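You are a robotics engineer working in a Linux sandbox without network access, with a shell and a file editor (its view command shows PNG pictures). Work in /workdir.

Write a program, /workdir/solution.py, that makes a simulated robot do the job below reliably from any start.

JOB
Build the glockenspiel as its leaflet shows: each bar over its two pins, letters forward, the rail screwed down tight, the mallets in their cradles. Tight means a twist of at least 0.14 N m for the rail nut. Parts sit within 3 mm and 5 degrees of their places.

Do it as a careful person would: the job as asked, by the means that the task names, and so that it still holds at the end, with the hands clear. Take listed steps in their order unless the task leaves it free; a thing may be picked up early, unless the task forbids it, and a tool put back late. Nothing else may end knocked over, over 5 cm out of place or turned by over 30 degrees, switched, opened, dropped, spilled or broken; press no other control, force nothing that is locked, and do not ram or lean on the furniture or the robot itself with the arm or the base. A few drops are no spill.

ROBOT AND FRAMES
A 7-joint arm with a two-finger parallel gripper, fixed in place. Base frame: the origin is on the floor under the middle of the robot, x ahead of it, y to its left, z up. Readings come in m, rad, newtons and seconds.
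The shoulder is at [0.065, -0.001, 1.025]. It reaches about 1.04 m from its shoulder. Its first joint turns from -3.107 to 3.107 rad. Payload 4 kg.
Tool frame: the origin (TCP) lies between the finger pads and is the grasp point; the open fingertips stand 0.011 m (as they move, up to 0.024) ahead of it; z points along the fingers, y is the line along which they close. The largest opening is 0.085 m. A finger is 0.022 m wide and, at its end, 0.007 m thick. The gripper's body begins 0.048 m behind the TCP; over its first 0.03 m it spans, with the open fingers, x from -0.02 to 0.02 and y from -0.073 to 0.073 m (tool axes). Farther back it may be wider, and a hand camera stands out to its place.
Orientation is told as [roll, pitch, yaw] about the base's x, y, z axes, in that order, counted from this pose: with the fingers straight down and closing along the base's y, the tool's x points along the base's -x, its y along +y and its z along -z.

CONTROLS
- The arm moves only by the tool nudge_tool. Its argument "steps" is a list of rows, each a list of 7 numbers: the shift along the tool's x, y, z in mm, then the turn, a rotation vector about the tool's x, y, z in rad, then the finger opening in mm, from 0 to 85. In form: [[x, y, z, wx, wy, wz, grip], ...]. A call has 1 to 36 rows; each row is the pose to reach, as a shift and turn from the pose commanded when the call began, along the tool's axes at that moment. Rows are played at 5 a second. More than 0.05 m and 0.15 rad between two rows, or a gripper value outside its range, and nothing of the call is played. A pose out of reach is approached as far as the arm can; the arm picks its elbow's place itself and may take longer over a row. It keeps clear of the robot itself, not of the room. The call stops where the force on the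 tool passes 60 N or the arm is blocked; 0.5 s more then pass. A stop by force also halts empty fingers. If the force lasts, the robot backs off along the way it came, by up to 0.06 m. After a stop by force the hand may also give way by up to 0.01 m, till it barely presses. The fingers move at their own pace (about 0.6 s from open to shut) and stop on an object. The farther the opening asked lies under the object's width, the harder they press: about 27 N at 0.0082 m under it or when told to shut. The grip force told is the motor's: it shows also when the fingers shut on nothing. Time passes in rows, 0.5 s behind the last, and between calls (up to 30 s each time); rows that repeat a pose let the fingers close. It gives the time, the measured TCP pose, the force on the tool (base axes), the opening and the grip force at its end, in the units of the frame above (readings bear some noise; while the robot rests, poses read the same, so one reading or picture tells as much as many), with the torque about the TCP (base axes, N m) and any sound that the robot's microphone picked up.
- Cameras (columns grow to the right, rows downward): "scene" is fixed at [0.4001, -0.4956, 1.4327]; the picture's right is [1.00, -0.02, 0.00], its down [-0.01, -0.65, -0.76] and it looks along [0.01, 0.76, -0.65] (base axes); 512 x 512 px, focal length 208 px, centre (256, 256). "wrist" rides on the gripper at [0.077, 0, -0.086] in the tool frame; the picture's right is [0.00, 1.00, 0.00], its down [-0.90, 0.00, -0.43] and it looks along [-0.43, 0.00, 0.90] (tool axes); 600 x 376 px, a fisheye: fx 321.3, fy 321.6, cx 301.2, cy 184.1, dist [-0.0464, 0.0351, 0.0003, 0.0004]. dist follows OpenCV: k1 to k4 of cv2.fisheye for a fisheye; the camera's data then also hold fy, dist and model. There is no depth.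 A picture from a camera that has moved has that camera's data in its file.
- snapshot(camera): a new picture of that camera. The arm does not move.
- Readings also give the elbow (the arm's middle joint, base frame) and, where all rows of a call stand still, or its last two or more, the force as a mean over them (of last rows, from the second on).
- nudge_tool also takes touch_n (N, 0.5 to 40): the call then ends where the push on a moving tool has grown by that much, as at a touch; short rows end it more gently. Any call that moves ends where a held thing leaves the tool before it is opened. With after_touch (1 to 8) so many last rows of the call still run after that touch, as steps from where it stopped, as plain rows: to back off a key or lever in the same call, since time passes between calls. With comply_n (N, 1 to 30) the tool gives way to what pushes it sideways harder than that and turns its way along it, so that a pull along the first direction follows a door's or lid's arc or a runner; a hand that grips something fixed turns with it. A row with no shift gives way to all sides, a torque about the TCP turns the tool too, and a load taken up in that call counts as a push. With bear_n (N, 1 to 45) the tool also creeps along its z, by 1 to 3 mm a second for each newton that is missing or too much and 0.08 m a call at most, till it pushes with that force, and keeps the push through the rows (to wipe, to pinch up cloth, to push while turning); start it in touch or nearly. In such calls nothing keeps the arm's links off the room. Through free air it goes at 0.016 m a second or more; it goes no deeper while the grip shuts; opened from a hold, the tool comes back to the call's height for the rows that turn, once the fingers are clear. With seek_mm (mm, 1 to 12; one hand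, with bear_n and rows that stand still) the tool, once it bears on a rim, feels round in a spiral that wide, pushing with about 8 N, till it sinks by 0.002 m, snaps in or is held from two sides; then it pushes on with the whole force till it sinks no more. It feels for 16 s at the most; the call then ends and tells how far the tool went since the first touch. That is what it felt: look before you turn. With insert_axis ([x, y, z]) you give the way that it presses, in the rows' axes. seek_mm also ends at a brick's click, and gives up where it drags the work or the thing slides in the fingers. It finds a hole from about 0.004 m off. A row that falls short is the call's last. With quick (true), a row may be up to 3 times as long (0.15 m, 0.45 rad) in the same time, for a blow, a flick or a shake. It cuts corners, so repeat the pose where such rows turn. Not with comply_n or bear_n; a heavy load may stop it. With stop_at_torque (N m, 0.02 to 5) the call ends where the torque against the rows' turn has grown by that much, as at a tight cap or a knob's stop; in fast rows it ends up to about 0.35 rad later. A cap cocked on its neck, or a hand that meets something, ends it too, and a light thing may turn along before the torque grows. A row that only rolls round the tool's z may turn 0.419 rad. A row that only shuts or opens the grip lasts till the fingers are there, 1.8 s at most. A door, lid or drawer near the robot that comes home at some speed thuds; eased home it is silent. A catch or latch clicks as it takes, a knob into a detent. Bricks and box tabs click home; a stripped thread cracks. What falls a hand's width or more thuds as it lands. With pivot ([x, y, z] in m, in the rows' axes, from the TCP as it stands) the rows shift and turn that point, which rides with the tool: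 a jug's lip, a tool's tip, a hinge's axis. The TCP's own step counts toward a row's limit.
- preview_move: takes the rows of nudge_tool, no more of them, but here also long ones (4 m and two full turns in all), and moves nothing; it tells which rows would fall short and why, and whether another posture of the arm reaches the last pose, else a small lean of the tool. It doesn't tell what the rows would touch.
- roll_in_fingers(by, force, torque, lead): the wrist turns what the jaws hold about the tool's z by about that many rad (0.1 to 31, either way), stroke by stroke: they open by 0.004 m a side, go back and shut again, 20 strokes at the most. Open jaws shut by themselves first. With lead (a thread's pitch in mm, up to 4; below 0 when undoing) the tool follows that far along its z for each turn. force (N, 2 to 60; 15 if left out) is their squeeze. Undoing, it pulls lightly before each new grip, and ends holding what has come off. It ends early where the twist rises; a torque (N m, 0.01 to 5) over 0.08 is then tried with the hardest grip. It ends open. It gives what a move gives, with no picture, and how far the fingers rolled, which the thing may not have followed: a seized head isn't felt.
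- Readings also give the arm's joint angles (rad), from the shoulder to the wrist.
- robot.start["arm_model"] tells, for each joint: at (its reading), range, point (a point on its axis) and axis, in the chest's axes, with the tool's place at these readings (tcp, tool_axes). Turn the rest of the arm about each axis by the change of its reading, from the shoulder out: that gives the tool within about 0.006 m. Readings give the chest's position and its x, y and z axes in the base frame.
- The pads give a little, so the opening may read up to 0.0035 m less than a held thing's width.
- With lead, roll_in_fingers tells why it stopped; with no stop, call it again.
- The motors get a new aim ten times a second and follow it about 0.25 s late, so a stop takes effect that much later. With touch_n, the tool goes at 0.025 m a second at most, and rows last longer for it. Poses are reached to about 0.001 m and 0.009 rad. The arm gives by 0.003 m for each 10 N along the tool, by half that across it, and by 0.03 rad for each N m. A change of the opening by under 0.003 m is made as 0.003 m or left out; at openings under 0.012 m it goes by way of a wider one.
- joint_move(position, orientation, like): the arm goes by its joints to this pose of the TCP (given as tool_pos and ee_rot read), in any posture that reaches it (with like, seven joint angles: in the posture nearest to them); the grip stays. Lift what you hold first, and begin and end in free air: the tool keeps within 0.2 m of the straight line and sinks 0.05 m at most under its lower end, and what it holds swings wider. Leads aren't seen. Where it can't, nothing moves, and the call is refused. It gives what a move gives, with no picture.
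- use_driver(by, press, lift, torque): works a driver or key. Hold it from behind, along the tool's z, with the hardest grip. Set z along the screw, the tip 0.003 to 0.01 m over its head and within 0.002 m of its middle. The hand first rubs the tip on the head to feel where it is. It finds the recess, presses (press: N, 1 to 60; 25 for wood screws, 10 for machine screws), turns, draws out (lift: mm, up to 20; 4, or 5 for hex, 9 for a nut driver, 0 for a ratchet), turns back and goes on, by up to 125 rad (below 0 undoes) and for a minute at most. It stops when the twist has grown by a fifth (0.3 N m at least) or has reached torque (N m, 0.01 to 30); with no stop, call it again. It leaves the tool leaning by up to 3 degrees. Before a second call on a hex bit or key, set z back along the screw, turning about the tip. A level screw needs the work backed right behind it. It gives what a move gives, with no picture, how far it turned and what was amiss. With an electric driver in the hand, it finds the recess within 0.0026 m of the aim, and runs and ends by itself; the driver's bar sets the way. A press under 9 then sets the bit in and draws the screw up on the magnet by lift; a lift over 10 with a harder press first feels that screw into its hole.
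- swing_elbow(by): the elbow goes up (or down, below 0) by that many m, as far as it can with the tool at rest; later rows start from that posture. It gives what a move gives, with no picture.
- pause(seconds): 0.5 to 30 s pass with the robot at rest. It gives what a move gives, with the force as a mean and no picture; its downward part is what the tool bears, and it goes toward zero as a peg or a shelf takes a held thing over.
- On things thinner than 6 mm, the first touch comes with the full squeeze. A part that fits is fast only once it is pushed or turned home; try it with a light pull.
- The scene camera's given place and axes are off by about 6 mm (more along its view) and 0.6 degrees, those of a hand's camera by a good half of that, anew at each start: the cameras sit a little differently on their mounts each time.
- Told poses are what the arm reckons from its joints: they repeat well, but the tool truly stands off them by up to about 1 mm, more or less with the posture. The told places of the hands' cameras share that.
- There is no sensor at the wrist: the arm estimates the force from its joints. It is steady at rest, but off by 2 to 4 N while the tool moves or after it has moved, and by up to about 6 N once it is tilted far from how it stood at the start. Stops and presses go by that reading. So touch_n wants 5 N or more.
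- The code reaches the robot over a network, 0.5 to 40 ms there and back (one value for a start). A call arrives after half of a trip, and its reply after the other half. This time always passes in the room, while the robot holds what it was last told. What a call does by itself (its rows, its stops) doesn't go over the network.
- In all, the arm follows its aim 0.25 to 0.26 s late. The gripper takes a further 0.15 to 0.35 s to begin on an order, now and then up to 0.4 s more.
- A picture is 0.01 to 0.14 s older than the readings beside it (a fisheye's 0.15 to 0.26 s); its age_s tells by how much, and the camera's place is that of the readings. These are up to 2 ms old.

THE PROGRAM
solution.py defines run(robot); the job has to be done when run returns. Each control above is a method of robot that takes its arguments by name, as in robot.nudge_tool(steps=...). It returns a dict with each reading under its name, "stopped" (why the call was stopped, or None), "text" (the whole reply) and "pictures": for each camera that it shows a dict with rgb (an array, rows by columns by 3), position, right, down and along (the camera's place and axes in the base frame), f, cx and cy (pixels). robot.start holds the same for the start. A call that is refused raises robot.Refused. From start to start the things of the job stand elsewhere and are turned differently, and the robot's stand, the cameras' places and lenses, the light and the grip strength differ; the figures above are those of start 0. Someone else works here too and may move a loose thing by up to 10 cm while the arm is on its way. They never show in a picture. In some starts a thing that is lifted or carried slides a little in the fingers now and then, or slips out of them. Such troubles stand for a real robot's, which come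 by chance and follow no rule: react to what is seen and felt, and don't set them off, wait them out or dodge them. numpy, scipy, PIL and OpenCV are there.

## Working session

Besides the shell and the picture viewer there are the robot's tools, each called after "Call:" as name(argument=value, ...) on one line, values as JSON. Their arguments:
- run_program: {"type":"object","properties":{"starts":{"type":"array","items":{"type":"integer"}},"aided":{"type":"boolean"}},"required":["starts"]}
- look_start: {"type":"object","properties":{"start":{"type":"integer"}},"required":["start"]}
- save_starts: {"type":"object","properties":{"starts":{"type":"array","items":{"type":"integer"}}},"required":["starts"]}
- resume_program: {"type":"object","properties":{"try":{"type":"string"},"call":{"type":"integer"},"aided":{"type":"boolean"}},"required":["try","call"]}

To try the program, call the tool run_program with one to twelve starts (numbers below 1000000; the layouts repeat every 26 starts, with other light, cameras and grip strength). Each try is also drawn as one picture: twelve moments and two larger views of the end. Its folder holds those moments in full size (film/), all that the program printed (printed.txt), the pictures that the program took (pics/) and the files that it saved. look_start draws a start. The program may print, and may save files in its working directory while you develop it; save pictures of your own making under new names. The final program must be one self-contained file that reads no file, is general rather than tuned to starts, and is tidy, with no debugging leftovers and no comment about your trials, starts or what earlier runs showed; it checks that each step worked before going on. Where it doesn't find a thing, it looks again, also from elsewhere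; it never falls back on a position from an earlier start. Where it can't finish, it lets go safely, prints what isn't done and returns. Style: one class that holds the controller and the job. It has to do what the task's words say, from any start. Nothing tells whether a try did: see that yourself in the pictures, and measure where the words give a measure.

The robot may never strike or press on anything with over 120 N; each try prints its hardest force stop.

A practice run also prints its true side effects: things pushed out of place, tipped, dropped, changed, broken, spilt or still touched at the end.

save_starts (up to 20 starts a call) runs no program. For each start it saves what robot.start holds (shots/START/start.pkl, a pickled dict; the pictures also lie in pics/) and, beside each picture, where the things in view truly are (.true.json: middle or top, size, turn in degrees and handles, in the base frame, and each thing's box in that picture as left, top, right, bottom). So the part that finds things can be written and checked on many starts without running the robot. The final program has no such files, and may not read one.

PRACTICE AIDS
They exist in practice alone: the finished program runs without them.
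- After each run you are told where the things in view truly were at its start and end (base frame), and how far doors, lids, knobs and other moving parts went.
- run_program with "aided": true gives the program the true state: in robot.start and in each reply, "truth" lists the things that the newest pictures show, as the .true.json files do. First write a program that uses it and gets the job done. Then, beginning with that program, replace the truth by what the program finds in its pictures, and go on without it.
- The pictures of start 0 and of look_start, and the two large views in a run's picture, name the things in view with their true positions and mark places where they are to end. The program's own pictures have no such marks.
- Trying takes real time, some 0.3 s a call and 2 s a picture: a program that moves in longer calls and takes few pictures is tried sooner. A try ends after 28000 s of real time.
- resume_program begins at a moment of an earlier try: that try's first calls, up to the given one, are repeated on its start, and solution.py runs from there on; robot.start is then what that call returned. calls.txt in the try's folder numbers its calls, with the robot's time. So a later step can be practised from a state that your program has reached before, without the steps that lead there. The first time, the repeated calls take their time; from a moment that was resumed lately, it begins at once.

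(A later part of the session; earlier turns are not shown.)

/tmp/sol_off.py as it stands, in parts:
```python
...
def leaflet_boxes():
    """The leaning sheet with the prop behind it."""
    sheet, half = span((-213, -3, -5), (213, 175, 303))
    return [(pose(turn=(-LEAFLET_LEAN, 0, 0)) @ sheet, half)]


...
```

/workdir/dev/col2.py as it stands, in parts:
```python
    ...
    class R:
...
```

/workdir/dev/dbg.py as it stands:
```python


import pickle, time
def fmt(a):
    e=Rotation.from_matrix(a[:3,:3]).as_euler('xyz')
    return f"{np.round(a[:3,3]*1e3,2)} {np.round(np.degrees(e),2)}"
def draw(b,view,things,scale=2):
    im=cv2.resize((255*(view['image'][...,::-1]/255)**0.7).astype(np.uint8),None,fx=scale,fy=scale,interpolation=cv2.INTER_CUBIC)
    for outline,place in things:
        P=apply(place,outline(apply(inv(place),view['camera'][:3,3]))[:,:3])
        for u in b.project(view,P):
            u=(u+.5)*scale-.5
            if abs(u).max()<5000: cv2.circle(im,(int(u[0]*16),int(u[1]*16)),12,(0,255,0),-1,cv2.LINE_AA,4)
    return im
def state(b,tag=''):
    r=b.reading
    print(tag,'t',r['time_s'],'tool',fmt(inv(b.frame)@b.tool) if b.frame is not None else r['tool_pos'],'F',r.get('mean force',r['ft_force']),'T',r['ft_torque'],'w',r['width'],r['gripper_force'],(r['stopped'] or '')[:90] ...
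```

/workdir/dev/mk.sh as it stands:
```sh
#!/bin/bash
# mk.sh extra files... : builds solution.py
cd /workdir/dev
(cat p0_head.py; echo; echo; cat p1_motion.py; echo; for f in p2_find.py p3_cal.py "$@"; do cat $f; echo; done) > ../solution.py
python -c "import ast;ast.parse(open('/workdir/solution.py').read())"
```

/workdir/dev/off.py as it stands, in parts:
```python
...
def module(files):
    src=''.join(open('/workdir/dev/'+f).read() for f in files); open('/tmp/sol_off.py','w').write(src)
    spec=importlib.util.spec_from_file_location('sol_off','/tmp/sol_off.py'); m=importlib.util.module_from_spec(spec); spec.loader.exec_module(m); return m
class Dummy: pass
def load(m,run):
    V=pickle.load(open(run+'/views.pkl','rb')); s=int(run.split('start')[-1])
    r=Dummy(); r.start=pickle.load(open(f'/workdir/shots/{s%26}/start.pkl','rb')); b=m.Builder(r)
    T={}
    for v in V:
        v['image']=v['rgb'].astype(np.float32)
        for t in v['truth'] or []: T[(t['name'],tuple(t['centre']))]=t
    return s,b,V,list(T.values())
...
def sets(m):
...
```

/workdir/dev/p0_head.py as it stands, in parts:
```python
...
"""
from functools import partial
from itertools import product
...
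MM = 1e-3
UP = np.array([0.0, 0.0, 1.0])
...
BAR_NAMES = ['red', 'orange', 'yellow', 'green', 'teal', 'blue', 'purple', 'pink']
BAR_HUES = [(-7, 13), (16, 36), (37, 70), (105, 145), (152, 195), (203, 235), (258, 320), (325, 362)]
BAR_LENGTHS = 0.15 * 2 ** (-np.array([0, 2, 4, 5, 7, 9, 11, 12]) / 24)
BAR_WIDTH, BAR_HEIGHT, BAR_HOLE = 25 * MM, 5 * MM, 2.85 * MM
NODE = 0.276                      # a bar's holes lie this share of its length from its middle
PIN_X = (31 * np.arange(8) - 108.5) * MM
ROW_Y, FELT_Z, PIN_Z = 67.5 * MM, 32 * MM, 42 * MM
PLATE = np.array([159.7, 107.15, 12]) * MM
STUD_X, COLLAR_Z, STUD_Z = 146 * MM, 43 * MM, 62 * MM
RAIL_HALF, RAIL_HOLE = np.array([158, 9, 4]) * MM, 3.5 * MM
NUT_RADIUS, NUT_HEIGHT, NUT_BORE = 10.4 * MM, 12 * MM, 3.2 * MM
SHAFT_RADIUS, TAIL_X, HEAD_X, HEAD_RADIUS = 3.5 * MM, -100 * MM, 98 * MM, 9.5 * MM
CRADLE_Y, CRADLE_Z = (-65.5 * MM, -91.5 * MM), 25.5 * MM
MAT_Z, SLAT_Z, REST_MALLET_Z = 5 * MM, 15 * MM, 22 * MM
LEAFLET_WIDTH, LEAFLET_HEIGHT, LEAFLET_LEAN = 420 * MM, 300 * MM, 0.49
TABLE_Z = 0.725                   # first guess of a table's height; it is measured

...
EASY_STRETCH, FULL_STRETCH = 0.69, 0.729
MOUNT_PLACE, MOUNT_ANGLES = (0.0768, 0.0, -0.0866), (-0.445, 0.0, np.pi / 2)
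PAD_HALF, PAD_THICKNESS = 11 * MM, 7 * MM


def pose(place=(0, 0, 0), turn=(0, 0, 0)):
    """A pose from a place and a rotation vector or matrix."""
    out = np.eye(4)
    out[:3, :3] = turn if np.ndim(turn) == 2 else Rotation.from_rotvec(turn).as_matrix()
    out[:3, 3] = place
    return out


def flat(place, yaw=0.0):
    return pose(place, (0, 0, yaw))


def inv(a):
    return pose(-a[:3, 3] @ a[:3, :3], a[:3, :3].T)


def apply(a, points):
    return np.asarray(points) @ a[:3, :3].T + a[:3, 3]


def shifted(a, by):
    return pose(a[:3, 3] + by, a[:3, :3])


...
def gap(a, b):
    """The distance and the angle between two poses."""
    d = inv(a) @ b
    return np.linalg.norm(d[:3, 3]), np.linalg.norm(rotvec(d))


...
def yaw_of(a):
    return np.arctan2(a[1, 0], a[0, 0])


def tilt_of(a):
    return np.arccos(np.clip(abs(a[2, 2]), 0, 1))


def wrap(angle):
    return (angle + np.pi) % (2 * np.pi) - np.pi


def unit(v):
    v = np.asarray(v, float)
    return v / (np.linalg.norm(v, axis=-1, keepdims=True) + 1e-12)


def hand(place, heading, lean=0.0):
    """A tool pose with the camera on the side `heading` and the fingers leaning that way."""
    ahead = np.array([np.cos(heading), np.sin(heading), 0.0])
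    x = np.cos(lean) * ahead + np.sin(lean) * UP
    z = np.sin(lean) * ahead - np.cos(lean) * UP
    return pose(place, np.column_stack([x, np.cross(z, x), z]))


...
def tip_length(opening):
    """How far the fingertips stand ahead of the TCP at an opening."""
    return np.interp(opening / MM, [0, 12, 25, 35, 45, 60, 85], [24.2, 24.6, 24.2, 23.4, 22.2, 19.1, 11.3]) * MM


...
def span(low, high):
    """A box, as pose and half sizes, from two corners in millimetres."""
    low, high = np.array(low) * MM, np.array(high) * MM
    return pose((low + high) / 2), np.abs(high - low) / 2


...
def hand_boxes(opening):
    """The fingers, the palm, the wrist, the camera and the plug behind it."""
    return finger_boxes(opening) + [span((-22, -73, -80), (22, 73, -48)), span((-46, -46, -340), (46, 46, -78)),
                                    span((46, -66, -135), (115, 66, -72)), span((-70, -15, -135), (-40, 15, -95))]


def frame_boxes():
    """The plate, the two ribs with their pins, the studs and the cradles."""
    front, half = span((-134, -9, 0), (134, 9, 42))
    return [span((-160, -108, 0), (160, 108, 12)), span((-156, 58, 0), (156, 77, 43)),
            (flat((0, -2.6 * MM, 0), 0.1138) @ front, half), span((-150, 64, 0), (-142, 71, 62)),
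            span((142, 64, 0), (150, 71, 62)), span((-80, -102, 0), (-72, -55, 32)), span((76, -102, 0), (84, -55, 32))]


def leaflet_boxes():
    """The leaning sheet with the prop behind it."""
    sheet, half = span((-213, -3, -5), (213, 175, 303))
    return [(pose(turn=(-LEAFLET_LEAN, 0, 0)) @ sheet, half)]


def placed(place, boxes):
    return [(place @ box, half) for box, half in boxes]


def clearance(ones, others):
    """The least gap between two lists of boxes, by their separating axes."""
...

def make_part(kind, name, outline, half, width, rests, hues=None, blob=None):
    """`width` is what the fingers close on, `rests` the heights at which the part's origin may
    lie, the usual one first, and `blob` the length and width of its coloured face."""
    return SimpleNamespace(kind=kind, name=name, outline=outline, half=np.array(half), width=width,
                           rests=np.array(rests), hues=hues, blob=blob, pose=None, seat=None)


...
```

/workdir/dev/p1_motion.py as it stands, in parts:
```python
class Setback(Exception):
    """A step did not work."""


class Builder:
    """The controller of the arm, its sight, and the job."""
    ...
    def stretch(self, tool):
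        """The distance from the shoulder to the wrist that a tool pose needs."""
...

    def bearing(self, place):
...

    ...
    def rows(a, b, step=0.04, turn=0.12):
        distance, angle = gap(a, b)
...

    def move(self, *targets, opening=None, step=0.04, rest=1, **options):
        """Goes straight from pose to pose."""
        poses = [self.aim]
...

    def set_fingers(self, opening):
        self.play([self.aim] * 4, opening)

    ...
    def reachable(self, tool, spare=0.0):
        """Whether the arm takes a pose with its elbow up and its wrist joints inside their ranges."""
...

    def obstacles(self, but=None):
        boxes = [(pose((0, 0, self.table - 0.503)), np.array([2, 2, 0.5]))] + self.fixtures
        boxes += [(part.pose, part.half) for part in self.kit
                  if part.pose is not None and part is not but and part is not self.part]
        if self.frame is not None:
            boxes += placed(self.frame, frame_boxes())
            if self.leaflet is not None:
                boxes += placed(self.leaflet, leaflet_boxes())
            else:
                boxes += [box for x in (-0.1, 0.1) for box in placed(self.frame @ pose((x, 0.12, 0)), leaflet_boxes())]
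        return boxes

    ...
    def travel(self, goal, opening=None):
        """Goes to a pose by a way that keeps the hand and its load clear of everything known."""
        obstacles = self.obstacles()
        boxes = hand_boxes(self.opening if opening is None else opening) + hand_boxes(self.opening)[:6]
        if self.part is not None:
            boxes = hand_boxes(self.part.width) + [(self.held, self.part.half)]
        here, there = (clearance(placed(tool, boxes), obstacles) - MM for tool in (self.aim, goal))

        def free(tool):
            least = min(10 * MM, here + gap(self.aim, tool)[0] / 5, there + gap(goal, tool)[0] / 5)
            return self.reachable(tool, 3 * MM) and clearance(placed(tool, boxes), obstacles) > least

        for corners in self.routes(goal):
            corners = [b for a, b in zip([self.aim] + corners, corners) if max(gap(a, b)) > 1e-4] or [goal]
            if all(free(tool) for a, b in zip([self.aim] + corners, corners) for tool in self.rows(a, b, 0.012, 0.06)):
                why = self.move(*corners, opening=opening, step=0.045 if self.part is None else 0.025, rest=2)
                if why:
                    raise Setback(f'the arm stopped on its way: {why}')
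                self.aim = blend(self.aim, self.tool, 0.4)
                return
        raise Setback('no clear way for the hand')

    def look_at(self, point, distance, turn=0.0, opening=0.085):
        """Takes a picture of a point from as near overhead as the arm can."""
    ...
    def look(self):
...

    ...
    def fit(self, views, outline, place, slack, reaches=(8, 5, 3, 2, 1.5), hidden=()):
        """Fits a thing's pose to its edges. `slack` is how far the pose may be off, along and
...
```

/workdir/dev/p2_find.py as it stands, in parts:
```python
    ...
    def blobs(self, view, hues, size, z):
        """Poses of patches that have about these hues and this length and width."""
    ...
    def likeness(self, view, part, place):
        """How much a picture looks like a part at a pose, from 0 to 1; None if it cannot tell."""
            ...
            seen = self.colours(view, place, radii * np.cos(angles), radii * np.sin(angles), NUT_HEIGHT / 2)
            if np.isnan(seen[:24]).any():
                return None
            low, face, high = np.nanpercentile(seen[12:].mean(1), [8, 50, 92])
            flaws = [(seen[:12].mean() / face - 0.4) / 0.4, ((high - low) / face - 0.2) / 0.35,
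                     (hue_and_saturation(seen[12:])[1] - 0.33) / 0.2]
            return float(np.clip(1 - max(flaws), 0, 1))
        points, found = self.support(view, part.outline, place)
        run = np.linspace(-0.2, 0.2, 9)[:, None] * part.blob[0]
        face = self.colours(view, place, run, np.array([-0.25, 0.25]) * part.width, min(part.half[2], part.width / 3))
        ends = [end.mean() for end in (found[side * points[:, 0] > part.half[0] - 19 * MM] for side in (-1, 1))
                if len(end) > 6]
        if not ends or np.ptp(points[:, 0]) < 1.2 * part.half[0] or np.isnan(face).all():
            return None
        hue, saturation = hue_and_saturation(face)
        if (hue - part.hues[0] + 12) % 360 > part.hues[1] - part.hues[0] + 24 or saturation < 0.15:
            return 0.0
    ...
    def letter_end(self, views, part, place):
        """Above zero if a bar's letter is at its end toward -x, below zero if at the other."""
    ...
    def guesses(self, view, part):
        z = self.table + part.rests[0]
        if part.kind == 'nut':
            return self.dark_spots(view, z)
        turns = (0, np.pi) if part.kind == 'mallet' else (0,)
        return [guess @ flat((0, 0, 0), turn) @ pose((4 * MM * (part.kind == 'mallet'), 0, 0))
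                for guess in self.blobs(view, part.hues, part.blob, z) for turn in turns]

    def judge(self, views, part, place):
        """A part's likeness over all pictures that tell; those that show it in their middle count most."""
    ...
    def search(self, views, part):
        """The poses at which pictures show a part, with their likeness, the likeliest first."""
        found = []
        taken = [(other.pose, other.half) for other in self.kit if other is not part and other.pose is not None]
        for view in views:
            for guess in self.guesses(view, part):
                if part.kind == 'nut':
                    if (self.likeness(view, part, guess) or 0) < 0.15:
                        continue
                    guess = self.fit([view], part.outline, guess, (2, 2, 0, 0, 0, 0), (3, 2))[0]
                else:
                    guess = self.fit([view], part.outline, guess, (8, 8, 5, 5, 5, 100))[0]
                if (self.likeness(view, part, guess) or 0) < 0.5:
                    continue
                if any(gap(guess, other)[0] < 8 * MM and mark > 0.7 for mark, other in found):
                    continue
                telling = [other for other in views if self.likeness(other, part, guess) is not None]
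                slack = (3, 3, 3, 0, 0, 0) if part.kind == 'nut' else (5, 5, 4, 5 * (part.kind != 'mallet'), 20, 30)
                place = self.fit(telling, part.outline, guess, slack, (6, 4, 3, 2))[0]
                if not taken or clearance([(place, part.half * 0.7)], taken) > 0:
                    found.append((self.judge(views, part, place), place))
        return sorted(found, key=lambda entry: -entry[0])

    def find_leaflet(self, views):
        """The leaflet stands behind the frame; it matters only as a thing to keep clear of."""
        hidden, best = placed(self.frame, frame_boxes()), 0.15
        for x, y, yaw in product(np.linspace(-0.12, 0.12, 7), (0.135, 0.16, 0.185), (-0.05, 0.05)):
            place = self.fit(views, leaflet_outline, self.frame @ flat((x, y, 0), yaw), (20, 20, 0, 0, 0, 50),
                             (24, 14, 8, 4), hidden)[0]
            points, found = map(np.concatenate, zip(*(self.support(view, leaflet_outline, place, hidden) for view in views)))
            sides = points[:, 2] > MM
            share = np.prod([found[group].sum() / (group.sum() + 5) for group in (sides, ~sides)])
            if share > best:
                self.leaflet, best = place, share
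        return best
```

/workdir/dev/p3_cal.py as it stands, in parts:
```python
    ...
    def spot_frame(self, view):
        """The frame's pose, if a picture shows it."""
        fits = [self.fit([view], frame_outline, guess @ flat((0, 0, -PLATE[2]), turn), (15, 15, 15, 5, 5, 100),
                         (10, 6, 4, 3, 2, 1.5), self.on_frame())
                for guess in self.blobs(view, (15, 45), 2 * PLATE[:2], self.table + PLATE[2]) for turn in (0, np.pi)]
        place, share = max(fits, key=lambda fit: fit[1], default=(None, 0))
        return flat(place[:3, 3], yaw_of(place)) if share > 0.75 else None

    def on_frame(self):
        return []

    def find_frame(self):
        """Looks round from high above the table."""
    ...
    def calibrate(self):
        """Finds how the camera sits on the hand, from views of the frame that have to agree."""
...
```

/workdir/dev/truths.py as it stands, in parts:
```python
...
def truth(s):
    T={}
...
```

```bash
cd /workdir/dev; python - <<'E'
s=open('p0_head.py').read()
i=s.index("def make_part(")
s=s[:i]+'''def grip_at(x, z, heading, lean, width):
    """A tool pose in a part's axes; the pads close on the place x and reach down to the height z."""
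    tool, tip = hand((0, 0, 0), heading, lean), tip_length(width)
    middle, corner = apply(tool, [(-0.87 * PAD_HALF * np.tanh(lean / 0.4), 0, tip), (-PAD_HALF, 0, tip)])
    return shifted(tool, (x - middle[0], -middle[1], z - corner[2]))


def make_kit():
    """The parts, in the leaflet's order.

    half: the half sizes of a box round it; width: what the fingers close on; length, hues: of its
    coloured face; rests: the heights at which its origin may lie, the usual one first; seat: its
    pose in the frame's axes; hover: how far over its seat it is just clear; grips, turns: the ways
    to hold it and to seat it, each with a cost.
    """
    def part(kind, name, **facts):
        kit.append(SimpleNamespace(kind=kind, name=name, pose=None, done=False, **facts))

    kit, floors, circle = [], np.array([0, MAT_Z]), np.arange(24) * np.pi / 12
    for k, (name, length, hues) in enumerate(zip(BAR_NAMES, BAR_LENGTHS, BAR_HUES)):
        part('bar', f'{name} bar', outline=partial(bar_outline, index=k), width=BAR_WIDTH, length=length, hues=hues,
             half=np.array([length, BAR_WIDTH, BAR_HEIGHT]) / 2, rests=np.r_[SLAT_Z, floors] + BAR_HEIGHT / 2,
             seat=flat((PIN_X[k], ROW_Y - NODE * length, FELT_Z + BAR_HEIGHT / 2), np.pi / 2), hover=13 * MM,
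             grips=[(20 * abs(x) + 400 * high, grip_at(x, high - BAR_HEIGHT / 2, heading, lean, BAR_WIDTH))
                    for x, high, heading, lean in product(np.array([0, -14, 14, -28, 28]) * MM, (0, 1.2 * MM),
                                                          (0, np.pi), (0, 0.15, 0.3, 0.45, 0.6))],
             turns=[(0, pose())])
    part('rail', 'rail', outline=rail_outline, width=2 * RAIL_HALF[1], length=2 * RAIL_HALF[0], hues=(8, 34),
         half=RAIL_HALF, rests=floors + RAIL_HALF[2], seat=flat((0, ROW_Y, COLLAR_Z + RAIL_HALF[2])), hover=24 * MM,
         grips=[(abs(x - 0.066) * 15, grip_at(x * np.cos(heading), -2.5 * MM, heading, lean, 2 * RAIL_HALF[1]))
                for x, heading, lean in product((0.066, 0.085, 0.045), (0, np.pi), (0, 0.15, 0.3, 0.45, 0.6))],
         turns=[(12 * abs(roll), pose(turn=(roll, 0, 0)) @ flat((0, 0, 0), yaw))
                for roll, yaw in product(np.linspace(-0.16, 0.16, 17), (0, np.pi))])
    for which, x in (('left', -STUD_X), ('right', STUD_X)):
        part('nut', f'{which} nut', outline=nut_outline, width=20 * MM, rests=floors + NUT_HEIGHT / 2,
             half=np.array([NUT_RADIUS, NUT_RADIUS, NUT_HEIGHT / 2]), hover=15 * MM,
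             seat=flat((x, ROW_Y, COLLAR_Z + 2 * RAIL_HALF[2] + NUT_HEIGHT / 2)),
             grips=[(100 * high, grip_at(0, high - 4 * MM, heading, lean, 20 * MM))
                    for high, heading, lean in product((0, 3.5 * MM), circle, (0, 0.2, 0.4, 0.6, 0.75, 0.9, 1.0))],
             turns=[(0, flat((0, 0, 0), yaw)) for yaw in circle])
    for which, y in zip(('rear', 'front'), CRADLE_Y):
        part('mallet', f'{which} mallet', outline=mallet_outline, width=2 * SHAFT_RADIUS, length=192 * MM, hues=(12, 55),
             half=np.array([HEAD_X + HEAD_RADIUS, SHAFT_RADIUS, SHAFT_RADIUS]), rests=np.array([REST_MALLET_Z]),
             seat=flat((0, y, CRADLE_Z)), hover=15 * MM,
             grips=[(abs(x - 0.04) * 15, pose(turn=(roll, 0, 0)) @ grip_at(x, -6 * MM, 0, lean, 2 * SHAFT_RADIUS))
                    for x, roll, lean in product((0.04, 0.025, 0.055), np.linspace(-0.75, 0.75, 11), (0, 0.25, 0.5))],
             turns=[(0, pose(turn=(roll, 0, 0))) for roll in np.linspace(-0.9, 0.9, 13)])
    return kit


def bulk(part, place):
    """Boxes round a part at a pose."""
    head = [(place @ pose((HEAD_X, 0, 0)), np.full(3, HEAD_RADIUS))] if part.kind == 'mallet' else []
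    return [(place, part.half)] + head
'''
open('p0_head.py','w').write(s)
s=open('p1_motion.py').read()
s=s.replace("""        boxes += [(part.pose, part.half) for part in self.kit
                  if part.pose is not None and part is not but and part is not self.part]
""","""        for part in self.kit:
            if part.pose is not None and part is not but and part is not self.part:
                boxes += bulk(part, self.frame @ part.seat if part.done else part.pose)
""").replace("hand_boxes(self.part.width) + [(self.held, self.part.half)]","hand_boxes(self.part.width) + bulk(self.part, self.held)").replace("self.play([self.aim] * 4, opening)","self.play([self.aim] * 2, opening)")
open('p1_motion.py','w').write(s)
s=open('p2_find.py').read()
s=s.replace("part.blob[0]","part.length").replace("self.blobs(view, part.hues, part.blob, z)","self.blobs(view, part.hues, (part.length, part.width), z)")
s=s.replace("frame_boxes()), 0.15","frame_boxes()), 0.1").replace("        return best\n","")
s=s.replace("""taken = [(other.pose, other.half) for other in self.kit if other is not part and other.pose is not None]""","""taken = self.obstacles(part)[1:len(self.obstacles(part)) - len(self.standing())]""") if 0 else s
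open('p2_find.py','w').write(s)
s=open('p3_cal.py').read()
s=s.replace("""    def on_frame(self):
        return []

""","").replace("""(10, 6, 4, 3, 2, 1.5), self.on_frame())
                for guess in self.blobs(view, (15, 45), 2 * PLATE[:2], self.table + PLATE[2]) for turn in (0, np.pi)]""","""(10, 6, 4, 3, 2, 1.5), self.on_frame(guess @ flat((0, 0, -PLATE[2]), turn)))
                for guess in self.blobs(view, (15, 45), 2 * PLATE[:2], self.table + PLATE[2]) for turn in (0, np.pi)]""")
s+='''
    def survey(self, distance=0.29, shift=0.0):
        """Looks over the table round the frame for every part that is not yet in its place."""
        spots = [(120, -140), (330, -140), (330, 10), (330, 170), (120, 110),
                 (-120, 110), (-330, 170), (-330, 10), (-330, -140), (-120, -140)]
        views = [self.look_at(apply(self.frame, (x * MM * (1 + 3 * shift), y * MM + shift, 0)), distance, 8 * shift)
                 for x, y in spots]
        if self.leaflet is None:
            self.find_leaflet([view for view in views[2:8] if view])
        loose = [part for part in self.kit if not part.done]
        for part in loose:
            part.pose = None
        for part in loose:
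            self.identify([view for view in views if view], part)

    def take_stock(self):
        """Finds all parts, gives each twin the nearer seat, and notes what the parts rest on."""
        for distance, shift in ((0.29, 0), (0.25, 0.06), (0.25, -0.06)):
            self.survey(distance, shift)
            if all(part.pose is not None for part in self.kit):
                break
        left, right = (part for part in self.kit if part.kind == 'nut')
        if left.pose is not None and right.pose is not None and (right.pose - left.pose)[:3, 3] @ self.frame[:3, 0] < 0:
            left.pose, right.pose = right.pose, left.pose
        for part in self.kit:
            if part.pose is not None and part.kind in RESTS and part.pose[2, 3] > self.table + 0.8 * part.rests[0]:
                self.fixtures += placed(flat((*part.pose[:2, 3], self.table), yaw_of(part.pose)),
                                        [span(*corners) for corners in RESTS[part.kind]])

    # ---------------------------------------------------------------- keeping track

    def settle(self, views, part, place):
        """Fits a part's pose freely, and then as lying level on the table or a rest if it nearly does."""
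        slack = {'nut': (3, 3, 4, 120, 120, 0), 'mallet': (6, 5, 5, 0, 60, 60)}.get(part.kind, (6, 5, 5, 100, 80, 60))
        place = self.fit(views, part.outline, place, slack, (10, 7, 5, 3, 2, 1.5))[0]
        height, rests = place[2, 3] - self.table, part.rests
        if (np.abs(apply(inv(self.frame), place[:3, 3])[:2]) < PLATE[:2]).all():
            rests = np.array([PLATE[2] + part.half[2]])
        rest = rests[np.argmin(np.abs(rests - height))]
        if abs(rest - height) < 3.5 * MM and tilt_of(place) < 0.15 and abs(place[2, 0]) * part.half[0] < 2.5 * MM:
            level = flat((*place[:2, 3], self.table + rest), yaw_of(place))
            place = self.fit(views, part.outline, level, (3, 3, 0, 0, 0, 30 * (part.kind != 'nut')), (5, 3, 2, 1.5))[0]
        return place

    def identify(self, views, part):
        """Takes the likeliest pose that pictures show for a part, if it is likely enough."""
        for mark, place in self.search(views, part)[:1]:
            if mark > 0.55:
                if part.kind == 'bar' and self.letter_end(views, part, place) < 0:
                    place = place @ flat((0, 0, 0), np.pi)
                part.pose = place
        return part.pose is not None

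    def seek(self, part):
        """Looks for a part round where it last was, and then all over the table."""
        last, part.pose = part.pose, None
        if last is not None:
            middle = np.r_[last[:2, 3], self.table]
            views = [self.look_at(middle + self.frame[:3, :3] @ by, 0.25, turn)
                     for by, turn in (((0, 0, 0), 0), ((-0.06, 0.05, 0), 0.4), ((0.06, -0.05, 0), -0.4))]
            if self.identify([view for view in views if view], part):
                return
        for distance, shift in ((0.29, 0), (0.24, 0.06), (0.24, -0.06)):
            self.survey(distance, shift)
            if part.pose is not None:
                return
        raise Failure(f'the {part.name} is not to be seen')

    def on_frame(self, frame):
        """Boxes round the parts that are in their places; those of bars take in the pins."""
        return [box for part in self.kit if part.done
                for box in bulk(part, frame @ part.seat) + [(frame @ part.seat, np.r_[part.half[0], 3 * MM, 8 * MM])] * (part.kind == 'bar')]

    def follow_frame(self, views, hidden=()):
        """The frame is loose, so its pose is renewed from each picture that aims a part at it."""
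        hidden = [*hidden, *self.on_frame(self.frame)]
        place, share = self.fit(views, frame_outline, self.frame, (3, 3, 0.7, 1.5, 1.5, 15), (10, 6, 4, 3, 2, 1.5), hidden)
        print('   frame', fmt(inv(self.frame) @ place), round(share, 2))  # DEV
        if share < 0.5:
            raise Setback('the frame is not where it was')
        self.frame = flat((*place[:2, 3], self.table), yaw_of(place))
        return place
'''
open('p3_cal.py','w').write(s)
s=open('p0_head.py').read()
s=s.replace("TABLE_Z = ","RESTS = {'bar': [((-31, -22, 0), (-22, 22, 14)), ((22, -22, 0), (31, 22, 14))],     # corners, in mm\n         'mallet': [((-81, -11, 0), (-71, 11, 26)), ((75, -11, 0), (85, 11, 26))]}\nTABLE_Z = ")
open('p0_head.py','w').write(s)
s=open('p1_motion.py').read()
s=s.replace('''    """A step did not work."""
''','''    """A step did not work and may be tried again."""


class Failure(Exception):
    """The job cannot go on."""
''')
open('p1_motion.py','w').write(s)
E
cat > p4_job.py <<'E'

    # ---------------------------------------------------------------- taking a part

    def effort(self, tool, opening, obstacles):
        """How awkward a pose of the hand is; infinite if the arm cannot take it or has no room."""
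        if not self.reachable(tool):
            return np.inf
        room = clearance(placed(tool, hand_boxes(opening)), obstacles)
        if room < 0.4 * MM:
            return np.inf
        return (tilt_of(tool) + 0.1 * abs(wrap(yaw_of(tool) - self.bearing(tool[:3, 3])))
                + 15 * max(0, self.stretch(tool) - EASY_STRETCH) + 100 * max(0, 4 * MM - room))

    def choose_seat(self, part, held, obstacles):
        """The cost of the easiest way to seat a part that is held so, and that seat in the frame's axes."""
        def cost(seat):
            tool = self.frame @ seat @ inv(held)
            if not self.reachable(tool):
                return np.inf
            return self.effort(shifted(tool, part.hover * UP), part.width + 7 * MM, obstacles)

        return min(((extra + cost(part.seat @ turn), part.seat @ turn) for extra, turn in part.turns),
                   key=lambda way: way[0])

    def choose_grip(self, part):
        """The tool's pose in the part's axes, and the opening, that suit both taking and seating it."""
        obstacles, ways = self.obstacles(part), []
        for (cost, grip), (narrow, spare) in product(part.grips, ((0, 13 * MM), (0.15, 8 * MM), (0.4, 5 * MM))):
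            tool, opening = part.pose @ grip, part.width + spare
            above = self.effort(shifted(tool, APPROACH * UP), opening, obstacles)
            if above < np.inf:
                ways.append((cost + narrow + max(above, self.effort(tool, opening, obstacles)), grip, opening))
        least, best = np.inf, None
        for cost, grip, opening in sorted(ways, key=lambda way: way[0]):
            if cost >= least:
                break
            cost += self.choose_seat(part, inv(grip), obstacles)[0]
            if cost < least:
                least, best = cost, (grip, opening)
        if best is None:
            raise Setback('there is no room for the fingers')
        return best

    def approach(self, part):
        """Brings the open fingers over a part, makes sure of its pose, and returns the grip."""
        for _ in range(4):
            if part.pose is None:
                self.seek(part)
            views = []
            if part.kind == 'nut':
                views = [view for turn in (0.9, -0.9) if (view := self.look_at(part.pose[:3, 3], 0.17, turn))]
                if views:
                    part.pose = self.settle(views, part, part.pose)
                    if self.judge(views, part, part.pose) < 0.4:
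                        self.seek(part)
                        continue
            grip, opening = self.choose_grip(part)
            self.travel(shifted(part.pose @ grip, APPROACH * UP), opening)
            views.append(self.look())
            place = self.settle(views, part, part.pose)
            mark = self.likeness(views[-1], part, place)
            print(part.name, 'seen', fmt(inv(self.frame) @ place), mark, 'tool', fmt(inv(self.frame) @ self.tool), opening)  # DEV
            if (mark or 0) < 0.6:
                self.seek(part)
                continue
            distance, angle = gap(part.pose, place)
            part.pose = place
            if distance < 7 * MM and angle < 0.15:
                return grip
        raise Setback('it does not look as it should')

    def lower(self, poses, force=6.0):
        """Goes down through poses until the hand touches. Returns how far it is still above the last."""
        self.play(poses, touch_n=force)
        return self.tool[2, 3] - poses[-1][2, 3]

    def holding(self):
        return self.reading['gripper_force'] > 8 and -3.6 * MM < self.reading['width'] - self.part.width < 3 * MM

    def pick(self, part):
        grip = self.approach(part)
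        tool = part.pose @ grip
        self.move(shifted(tool, APPROACH * 0.6 * UP), step=0.01, rest=0)
        short = self.lower(self.rows(self.aim, tool, 0.004) + [tool] * 2)
        if short > 2 * MM:
            short = self.lower(self.rows(self.aim, tool, 0.002) + [tool] * 2)
        if short > (5 * MM if part.kind == 'nut' else 2 * MM):
            raise Setback('the fingers met something on their way down')
        if self.reading['stopped']:
            self.move(shifted(self.aim, 1.5 * MM * UP))
        self.set_fingers(max(0, part.width - 9 * MM))
        self.part, self.held = part, inv(self.tool) @ part.pose
        self.held[1, 3] = 0
        print('   gripped', self.reading['width'], self.reading['gripper_force'], fmt(grip @ inv(self.tool) @ part.pose), round(short * 1e3, 1))  # DEV
        if not self.holding():
            raise Setback('the fingers did not close on it')
        self.carry(shifted(self.aim, 20 * MM * UP), step=0.007)

    def carry(self, tool, **options):
        why = self.move(tool, rest=2, **options)
        if why or not self.holding():
            raise Setback(why or 'it slipped out of the fingers')

    # ---------------------------------------------------------------- seating a part

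    def check_hold(self, view):
        """Measures how the part lies in the fingers, where it may have slid."""
        part, fits = self.part, []
        slack = {'nut': (2, 2, 0.3, 2, 2, 0), 'mallet': (6, 1, 2, 0, 80, 20)}.get(part.kind, (5, 1, 2, 15, 80, 20))
        for slide, pitch in product((0, -6 * MM, 6 * MM, -13 * MM, 13 * MM), (0, -0.1, 0.1)):
            guess = view['tool'] @ pose((0, 0, 0.02), (0, pitch, 0)) @ pose((slide, 0, -0.02)) @ self.held
            place = self.fit([view], part.outline, guess, slack)[0]
            fits.append((self.likeness(view, part, place) or 0, place))
            if fits[-1][0] > 0.85:
                break
        mark, place = max(fits, key=lambda fit: fit[0])
        print('   hold', fmt(inv(view['tool'] @ self.held) @ place), round(mark, 2), len(fits))  # DEV
        if mark < 0.5:
            raise Setback('it does not lie well in the fingers')
        self.held = inv(view['tool']) @ place
        return place

    def aim_at_seat(self, part):
        """Brings the held part over its seat by sight, and returns the seat's pose."""
        seat, frame = self.choose_seat(part, self.held, self.obstacles())[1], self.frame
        self.travel(shifted(frame @ seat, (part.hover + 10 * MM) * UP) @ inv(self.held))
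        for _ in range(4):
            if not self.holding():
                raise Setback('it slipped out of the fingers')
            view = self.look()
            frame = self.follow_frame([view], bulk(part, self.check_hold(view)))
            cost, seat = self.choose_seat(part, self.held, self.obstacles())
            if cost == np.inf:
                raise Setback('it cannot be seated the way it is held')
            target = shifted(frame @ seat, part.hover * UP) @ inv(self.held)
            distance, angle = gap(self.tool, target)
            if distance < 3 * MM and angle < 0.03:
                return frame @ seat
            self.carry(target, step=0.005)
        raise Setback('it does not come to rest over its place')

    def descent(self, seat, high, low, step, wiggle=0.0, swing=0.0, about=(0, 0, 0), dip=0.0):
        """Tool poses that sink the held part between two heights over its seat. It circles by
        `wiggle`, swings about its point `about`, and that point hangs lowest by the angle `dip`."""
        poses, pivot = [], apply(seat, about)
        count = int(np.ceil((high - low) / step))
        for k, z in enumerate(np.linspace(high, low, count + 1)):
            share, phase = min(1, k / 2, (count - k) / 2), k * np.pi / 3
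            shift = wiggle * share * np.array([np.cos(phase), np.sin(phase), 0]) + z * UP
            turn = swing * share * np.sin(phase) * UP + dip * np.cross(UP, unit(pivot - seat[:3, 3]))
            poses.append(pose(pivot + shift, turn) @ pose(-pivot) @ seat @ inv(self.held))
        return poses

    def sink(self, part, seat):
        """Lowers the held part onto its pins, studs or cradles. Tells whether it went on."""
        if part.kind == 'bar':
            short = self.lower(self.descent(seat, 12 * MM, 5.8 * MM, 0.8 * MM, 0.5 * MM))
            allowed = 1.8 * MM
        elif part.kind == 'mallet':
            short = self.lower(self.descent(seat, 13 * MM, 1 * MM, 1 * MM))
            allowed = 3 * MM
        elif part.kind == 'nut':
            short = self.lower(self.descent(seat, 13 * MM, 7 * MM, 0.35 * MM, 0.8 * MM), 5)
            allowed = 2 * MM
        else:
            near = (np.sign(self.held[0, 0]) * STUD_X, 0, 0)
            self.play(self.descent(seat, 21 * MM, 15.5 * MM, 0.3 * MM, 0.9 * MM, 0, near, 0.014)
                      + self.descent(seat, 15.2 * MM, 10 * MM, 0.3 * MM, 0, 0.01, near, 0.014), touch_n=9)
            state(self, '   rail')  # DEV
            short = np.inf if self.reading['stopped'] else self.lower(self.descent(seat, 11 * MM, 0.5 * MM, 1 * MM), 8)
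            allowed = 12 * MM
        print('   sink', round(short * 1e3, 1), fmt(inv(seat) @ self.tool @ self.held), (self.reading['stopped'] or '')[:40])  # DEV
        return short < allowed

    def release(self):
        part = self.part
        part.pose = self.tool @ self.held
        self.set_fingers(part.width + 7 * MM)
        self.part = None
        self.move(shifted(self.aim, 25 * MM * UP), step=0.008, rest=2)

    def put(self, part):
        for _ in range(4):
            seat = self.aim_at_seat(part)
            if self.sink(part, seat) and self.holding():
                self.release()
                return
            self.carry(shifted(seat, part.hover * UP) @ inv(self.held), step=0.004)
        raise Setback('it does not go onto its place')

    def offset(self, views, part, high=0.0):
        """How far the ends of a part are from where they belong when it stands `high` over its seat."""
        others = [box for other in self.kit if other.done and other is not part and other.seat[2, 3] > part.seat[2, 3] + MM
                  for box in bulk(other, self.frame @ other.seat)]
        seat = shifted(self.follow_frame(views, bulk(part, self.frame @ part.seat)) @ part.seat, high * UP)
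        slack = {'nut': (0.7, 0.7, 3, 20, 20, 0), 'mallet': (4, 2, 3, 0, 40, 20)}.get(part.kind, (3, 3, 4, 40, 60, 30))
        place, share = self.fit(views, part.outline, seat, slack, (10, 7, 5, 3, 2, 1.5), others)
        ends = np.array([[-0.6], [0.6]]) * part.half * (1, 0, 0)
        errors = apply(place, ends) - apply(seat, ends)
        print('   sits', fmt(inv(seat) @ place), round(share, 2))  # DEV
        if share < 0.55:
            return np.inf
        part.pose = place
        return np.linalg.norm(errors, axis=1).max()

    # ---------------------------------------------------------------- screwing

    def choose_stroke(self, nut):
        """The tool poses of one clockwise stroke round a stud, as upright and as long as reach allows."""
        centre, obstacles = flat(apply(self.frame, nut.seat[:3, 3])), self.obstacles(nut)
        for lean, swing in ((0, 1.1), (0.15, 0.9), (0.3, 0.8), (0.45, 0.75), (0.6, 0.6), (0.75, 0.5)):
            for middle in self.bearing(centre[:3, 3]) + np.array([0, -0.3, 0.3]):
                stroke = [centre @ grip_at(0, -4 * MM, middle + turn, lean, nut.width)
                          for turn in np.linspace(swing, -swing, round(16 * swing) + 1)]
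                if all(self.stretch(tool) < 0.715 and self.effort(tool, 0.028, obstacles) < np.inf for tool in stroke):
                    return stroke, 2 * swing
        raise Failure(f'the {nut.name} is out of reach')

    def screw(self, nut, turns):
        """Turns a nut until stroke after stroke is stopped by the twist, or for so many turns."""
        stroke, angle = self.choose_stroke(nut)
        self.travel(shifted(stroke[0], APPROACH * UP), 0.03)
        if self.lower(self.rows(self.aim, stroke[0], 0.004) + stroke[:1]) > 3 * MM:
            raise Setback('the fingers met something on their way down')
        turned, stalls, log = 0.0, 0, []
        while turned < 2 * np.pi * turns and stalls < 3:
            self.set_fingers(nut.width - 9 * MM)
            if abs(self.reading['width'] - nut.width) > 3.6 * MM:
                raise Setback('the fingers did not close on it')
            self.play(stroke[1:], stop_at_torque=TWIST if turned > 2 * np.pi else 2 * TWIST)
            reached = int(np.argmin([gap(self.tool, tool)[1] for tool in stroke]))
            stalls = stalls + 1 if reached < 0.6 * len(stroke) else 0
            turned += angle * max(reached, 1) / (len(stroke) - 1)
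            log.append(reached)  # DEV
            self.set_fingers(0.028)
            self.play(stroke[reached::-1])
        print('   screw', round(angle, 2), round(turned / 2 / np.pi, 1), log)  # DEV
        self.move(shifted(self.aim, APPROACH * UP), step=0.01)

    def views_of(self, part):
        """Two close pictures of a part's seat."""
        seat = self.frame @ part.seat
        if part.kind == 'nut':
            spots = [(seat[:3, 3], 0.17, turn) for turn in (0.9, -0.9)]
        else:
            spots = [(apply(seat, (side * 0.6 * part.half[0], 0, 0)), 0.18, 0) for side in (-1, 1)]
        return [view for spot in spots if (view := self.look_at(*spot, opening=0.05))]

    # ---------------------------------------------------------------- the job

    def set_down(self):
        """Puts a held part back where it was taken, or else onto what lies under it, and lifts the hand."""
        part = self.part
        if part is not None and self.holding():
            home = part.pose @ inv(self.held)
            with suppress(Setback):
                self.move(shifted(self.aim, 15 * MM * UP), step=0.005)
                self.travel(shifted(home, APPROACH * UP))
            self.lower(self.rows(self.aim, shifted(self.aim, (self.table - self.aim[2, 3]) * UP), 0.003))
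        if part is not None:
            part.pose = flat((self.tool @ self.held)[:3, 3], yaw_of(self.tool @ self.held))
            self.part = None
            self.set_fingers(part.width + 8 * MM)
        self.move(shifted(self.aim, UP * max(0, self.table + 0.11 - self.aim[2, 3])), step=0.01)

    def install(self, part):
        for _ in range(6):
            try:
                self.pick(part)
                self.put(part)
                if part.kind == 'nut':
                    if self.offset([self.look()], part, 6.5 * MM) > 3 * MM:
                        raise Setback('it does not stand on its stud')
                    self.screw(part, 8.5)
                if self.offset([self.look()] if part.kind == 'bar' else self.views_of(part), part) > 2.3 * MM:
                    raise Setback('it does not sit in its place')
                part.done = True
                return
            except Setback as why:
                print(f'The {part.name}: {why}.')
                self.set_down()
        raise Failure(f'the {part.name} could not be fitted')

    def build(self):
        try:
            self.find_frame()
            self.calibrate()
            self.take_stock()
            for part in self.kit:
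                self.install(part)
        except (Setback, Failure, self.robot.Refused) as why:
            print(f'Stopped: {why}.')
        with suppress(Setback, self.robot.Refused):
            self.set_down()
            self.move(shifted(self.aim, UP * max(0, self.table + 0.2 - self.aim[2, 3])))
        missing = [part.name for part in self.kit if not part.done]
        print('Not done: ' + ', '.join(missing) + '.' if missing else 'The glockenspiel is built.')


def run(robot):
    Builder(robot).build()
E
python - <<'E'
s=open('/workdir/dev/p0_head.py').read()
s=s.replace("from functools","from contextlib import suppress\nfrom functools")
s=s.replace("PAD_HALF, PAD_THICKNESS = 11 * MM, 7 * MM\n","PAD_HALF = 11 * MM\nAPPROACH = 32 * MM                # the fingers wait this far over a part for a last look\nTWIST = 0.26                      # N m at which a stroke on a nut ends\n")
open('/workdir/dev/p0_head.py','w').write(s)
E
./mk.sh p4_job.py dbg.py
cat > t_plan.py <<'E'
from off import *
m=module(['p0_head.py','p1_motion.py','p2_find.py','p3_cal.py','p4_job.py','dbg.py']); globals().update({k:v for k,v in vars(m).items() if not k.startswith('__')})
from truths import truth
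extra={s%26:T for s,b,V,T in sets(m)}
for s in range(26):
    r=Dummy(); r.start=pickle.load(open(f'/workdir/shots/{s}/start.pkl','rb')); b=Builder(r); T=extra.get(s,truth(s))
    tp=lambda t:flat(t['centre'],np.radians(t['yaw']))
    t=[t for t in T if t['name']=='glockenspiel frame'][0]; b.frame=flat((*t['centre'][:2],0.725),np.radians(t['yaw']))
    for t in T:
        if 'leaflet' in t['name']: b.leaflet=flat((*t['centre'][:2],0.725),np.radians(t['yaw']))@pose((0,-0.095,0))
    def play(poses,opening=None,**k):
        b.aim=poses[-1]; b.opening=opening or b.opening; b.reading=dict(b.reading,tool_pos=b.aim[:3,3],ee_rot=Rotation.from_matrix(b.aim[:3,:3]@np.diag([-1.,1,-1])).as_euler('xyz'))
    b.play=play; b.look=lambda:1; t0=time.time(); b.aim=hand(apply(b.frame,(0,-0.1,0.2)),0.7,0.3)
    for p in b.kit:
        name={'bar':'tone bar','rail':'keeper rail','nut':'rail nut','mallet':'mallet'}[p.kind]
        tt=[t for t in T if t['name']==name and (p.kind!='bar' or abs(t['size'][1]-p.length)<0.001)]
        tt=tt[int(p.name[:5] in('right','front')):]
        if tt: p.pose=tp(tt[0])@flat((0,0,0.0005*(p.kind=='bar')),np.pi/2*(p.kind=='bar'))
    b.survey=lambda *a:0; b.take_stock(); out=[]
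    for p in b.kit:
        if p.pose is None: p.done=True; p.pose=b.frame@p.seat; continue
        try:
            g,o=b.choose_grip(p); G=p.pose@g; b.travel(shifted(G,APPROACH*UP),o); b.part,b.held=p,inv(g); b.aim=shifted(G,0.02*UP)
            c,seat=b.choose_seat(p,b.held,b.obstacles()); H=shifted(b.frame@seat,(p.hover+0.01)*UP)@g; b.travel(H); b.part=None; b.aim=shifted(H,0.01*UP)
            if p.kind!='bar' or tilt_of(G)>0.31: out.append(f"{p.kind[0]}{tilt_of(G):.2f}/{b.stretch(G)*1e3:.0f}/{o*1e3:.0f}"+(f"/roll{tilt_of(seat):.2f}/{b.stretch(H):.3f}" if p.kind=='rail' and tilt_of(seat)>0 else '')+(f"/s{b.choose_stroke(p)[1]}" if p.kind=='nut' else ''))
        except (Setback,Failure) as e: out.append(f'{p.name}:{e}'.upper()); b.part=None
        p.done=True
    print(s,' '.join(out),round(time.time()-t0))
E
python t_plan.py
```

```text
0 r0.00/437/31 n0.00/599/33/s2.2 RIGHT NUT:THERE IS NO ROOM FOR THE FINGERS m0.00/664/20 m0.60/674/20 4
1 r0.00/459/31 n0.00/418/33/s2.2 n0.20/443/33/s1.8 m0.15/684/20 m0.60/686/20 4
2 r0.00/382/31 n0.00/600/33/s2.2 n0.00/355/33/s2.2 m0.00/629/20 m0.15/665/20 4
3 r0.00/499/31/roll0.08/0.724 n0.20/673/33/s1.6 n0.20/441/33/s1.6 m0.30/690/20 m0.75/677/20 5
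4 r0.00/418/31 n0.00/641/33/s2.2 n0.00/481/33/s2.2 m0.00/682/20 m0.45/672/20 5
5 r0.00/462/31 n0.20/664/33/s2.2 n0.20/711/33/s1.8 m0.15/676/20 m0.64/688/20 4
6 r0.00/425/31 n0.20/701/33/s2.2 n0.00/693/33/s2.2 m0.00/668/20 m0.45/697/20 4
7 r0.00/475/31 n0.20/671/33/s2.2 n0.00/453/33/s2.2 m0.00/653/20 m0.60/694/20 4
8 b0.45/689/38 r0.00/493/31/roll0.02/0.724 n0.20/492/33/s1.8 n0.60/664/33/s1.5 m0.15/663/20 m0.64/698/20 4
9 r0.00/484/31 n0.00/414/33/s2.2 n0.40/664/33/s1.8 m0.00/653/20 m0.75/680/20 4
10 r0.00/407/31 n0.00/425/33/s2.2 n0.20/701/33/s2.2 m0.00/679/20 m0.45/692/20 4
11 r0.00/478/31 n0.00/421/33/s2.2 n0.60/666/33/s1.8 m0.00/674/20 m0.60/698/20 4
12 r0.00/468/31 n0.00/710/33/s2.2 n0.40/713/33/s2.2 m0.00/624/20 m0.51/694/20 4
13 r0.00/419/31 n0.00/683/33/s2.2 n0.75/699/33/s2.2 m0.00/613/20 m0.39/680/20 4
14 r0.00/404/31 n0.00/611/33/s1.8 n0.00/445/33/s1.8 m0.45/561/15 m0.30/693/20 5
15 r0.00/478/31 n0.00/481/33/s1.8 n0.20/694/33/s1.6 m0.45/591/12 m0.64/691/20 4
16 b0.45/706/38 r0.00/536/31/roll0.08/0.727 n0.20/645/33/s1.6 n0.40/495/33/s1.5 m0.30/695/20 m0.78/692/20 5
17 r0.00/500/31 n0.00/526/33/s1.8 n0.20/404/33/s1.8 m0.15/584/20 m0.64/679/20 5
18 r0.00/472/31 n0.00/640/33/s1.8 n0.40/674/33/s1.8 REAR MALLET:THERE IS NO ROOM FOR THE FINGERS m0.60/678/20 4
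19 r0.00/411/31 n0.00/369/33/s2.2 RIGHT NUT:THERE IS NO ROOM FOR THE FINGERS m0.00/640/20 m0.45/673/20 3
20 r0.00/451/31 n0.40/695/33/s2.2 n0.00/569/33/s2.2 m0.15/655/20 m0.60/689/20 5
21 r0.00/473/31 n0.00/577/33/s2.2 n0.40/657/33/s2.2 m0.00/682/20 m0.64/698/20 4
22 r0.00/442/31 n0.20/712/33/s2.2 n0.20/668/33/s2.2 m0.00/636/20 m0.60/685/20 4
23 r0.00/453/31 n0.00/680/33/s2.2 n0.90/725/33/s1.8 m0.15/658/20 m0.75/682/20 4
24 r0.00/521/31/roll0.16/0.724 n0.20/475/33/s1.5 n0.40/498/33/s1.5 m0.30/659/20 m0.75/697/20 5
25 r0.00/483/31 n0.00/666/33/s1.8 RIGHT NUT:THERE IS NO ROOM FOR THE FINGERS m0.00/695/20 m0.75/679/20 4
```

```bash
cd /workdir/dev; cat > t_p2.py <<'E'
exec(open('t_plan.py').read().split("for s in range(26)")[0])
for s in (0,19,23,11):
    r=Dummy(); r.start=pickle.load(open(f'/workdir/shots/{s}/start.pkl','rb')); b=Builder(r); T=extra.get(s,truth(s))
    t=[t for t in T if t['name']=='glockenspiel frame'][0]; b.frame=flat((*t['centre'][:2],0.725),np.radians(t['yaw']))
    t=[t for t in T if 'leaflet' in t['name']][0]; b.leaflet=flat((*t['centre'][:2],0.725),np.radians(t['yaw']))@pose((0,-0.095,0))
    p=b.kit[10]; p.pose=flat(max((t['centre'] for t in T if 'nut' in t['name']),key=lambda c:c[0]))
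    print(s,'nut in leaflet',np.round(apply(inv(b.leaflet),p.pose[:3,3])*1e3),'dist',np.hypot(p.pose[0,3]-.065,p.pose[1,3]).round(3),'bearing rel',round(b.bearing(p.pose[:3,3])-yaw_of(b.leaflet),2))
    L=placed(b.leaflet,leaflet_boxes()); R=[]
    for h in np.arange(-3,3,0.1):
        for lean in np.arange(0,1.25,0.05):
            G=p.pose@grip_at(0,-4*MM,b.bearing(p.pose[:3,3])+h,lean,0.02)
            if b.reachable(G): R.append((round(clearance(placed(G,hand_boxes(0.03)),L)*1e3),round(h,1),round(lean,2),round(b.stretch(G),3),[round(clearance(placed(G,[x]),L)*1e3) for x in hand_boxes(0.03)]))
    for x in sorted(R)[::-1][:3]: print('   ',*x)
E
python t_p2.py
```

```text
0 nut in leaflet [291. 140.   6.] dist 0.961 bearing rel 1.06
    -5 0.4 1.0 0.728 [53, 47, 21, 90, 97, 86, -5, 18, 3, 48]
    -19 0.2 0.9 0.722 [48, 42, 10, 83, 90, 72, -19, -6, -12, 22]
    -23 0.1 0.85 0.727 [46, 41, 6, 80, 87, 65, -23, -17, -15, 9]
19 nut in leaflet [238.  29.   6.] dist 0.835 bearing rel 1.0
    -4 0.9 1.05 0.71 [1, -4, 21, 36, 44, 47, 52, 80, 71, 102]
    -4 0.9 1.0 0.711 [0, -4, 19, 35, 43, 46, 50, 77, 64, 103]
    -4 0.9 0.95 0.712 [0, -4, 18, 35, 43, 45, 48, 74, 57, 104]
23 nut in leaflet [321. 106.   6.] dist 0.964 bearing rel 1.13
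    23 0.3 0.95 0.725 [82, 76, 49, 118, 125, 113, 23, 48, 34, 78]
    16 0.2 0.9 0.725 [79, 73, 43, 115, 122, 106, 16, 38, 29, 66]
    10 0.1 0.85 0.729 [77, 72, 38, 112, 119, 100, 10, 29, 24, 55]
11 nut in leaflet [266.   6.   6.] dist 0.843 bearing rel 1.07
    25 0.9 1.05 0.717 [29, 25, 51, 63, 71, 76, 82, 110, 100, 133]
    25 0.9 1.0 0.718 [29, 25, 50, 63, 71, 75, 80, 107, 93, 134]
    24 0.9 0.95 0.719 [28, 24, 48, 62, 71, 74, 78, 104, 87, 135]
```

```bash
cd /workdir/dev; python - <<'E'
s=open('p0_head.py').read()
s=s.replace("span((-213, -3, -5), (213, 175, 303))","span((-210, -1, -5), (210, 175, 301))")
s=s.replace("span((-22, -73, -80), (22, 73, -48))","span((-12, -71, -88), (12, 71, -48))")
s=s.replace("np.arange(24) * np.pi / 12","np.arange(48) * np.pi / 24").replace("for yaw in circle])","for yaw in circle[::2]])")
open('p0_head.py','w').write(s)
s=open('p1_motion.py').read()
s=s.replace("""    def obstacles(self, but=None):
""","""    def obstacles(self, but=None):
        \"\"\"Boxes round all that is known to stand in the way; the leaflet's comes last.\"\"\"
""")
s=s.replace("""            boxes += placed(self.frame, frame_boxes())
            if self.leaflet is not None:
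                boxes += placed(self.leaflet, leaflet_boxes())
            else:
                boxes += [box for x in (-0.1, 0.1) for box in placed(self.frame @ pose((x, 0.12, 0)), leaflet_boxes())]
""","""            boxes += placed(self.frame, frame_boxes())
            if self.leaflet is not None:
                boxes += placed(self.leaflet, leaflet_boxes())
            else:
                boxes += placed(self.frame @ pose((0, 0.12, 0)), leaflet_boxes(spare=110))
""")
open('p1_motion.py','w').write(s)
s=open('p0_head.py').read()
s=s.replace("def leaflet_boxes():","def leaflet_boxes(spare=0):").replace("span((-210, -1, -5), (210, 175, 301))","span((-210 - spare, -1, -5), (210 + spare, 175, 301))")
open('p0_head.py','w').write(s)
s=open('p4_job.py').read()
s=s.replace("""        room = clearance(placed(tool, hand_boxes(opening)), obstacles)
        if room < 0.4 * MM:
            return np.inf
""","""        boxes = placed(tool, hand_boxes(opening))
        room, to_leaflet = clearance(boxes, obstacles[:-1]), clearance(boxes, obstacles[-1:])
        if room < 0.4 * MM or to_leaflet < -5 * MM:
            return np.inf
""").replace("+ 15 * max(0, self.stretch(tool) - EASY_STRETCH) + 100 * max(0, 4 * MM - room))","+ 15 * max(0, self.stretch(tool) - EASY_STRETCH) + 100 * max(0, 4 * MM - room)\n                + 20 * max(0, 15 * MM - to_leaflet) + 200 * max(0, 3 * MM - to_leaflet))")
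open('p4_job.py','w').write(s)
s=open('t_plan.py').read()
s=s.replace("for s in range(26):","for s in map(int,sys.argv[1:]):").replace("""+(f"/s{""","""+(f"/L{clearance(placed(G,hand_boxes(o)),b.obstacles()[-1:])*1e3:.0f}/s{""")
open('t_plan.py','w').write(s)
E
python t_plan.py 0 19 23 11 21 5; ./mk.sh p4_job.py dbg.py
```

```text
0 r0.00/437/31 n0.00/599/33/L135/s2.2 RIGHT NUT:NO CLEAR WAY FOR THE HAND m0.00/664/20 m0.60/674/20 6
19 r0.00/411/31 n0.00/369/33/L233/s2.2 RIGHT NUT:NO CLEAR WAY FOR THE HAND m0.00/640/20 m0.45/673/20 6
23 r0.00/453/31 n0.00/680/33/L102/s2.2 n0.90/719/33/L13/s1.8 m0.15/658/20 m0.75/682/20 6
11 r0.00/478/31 n0.00/421/33/L256/s2.2 n0.60/688/33/L17/s1.8 m0.00/674/20 m0.60/698/20 5
21 r0.00/473/31 n0.00/577/33/L83/s2.2 n0.40/667/33/L15/s2.2 m0.00/682/20 m0.64/698/20 6
5 r0.00/462/31 n0.20/664/33/L166/s2.2 n0.20/711/33/L17/s1.8 m0.15/676/20 m0.64/688/20 6
```

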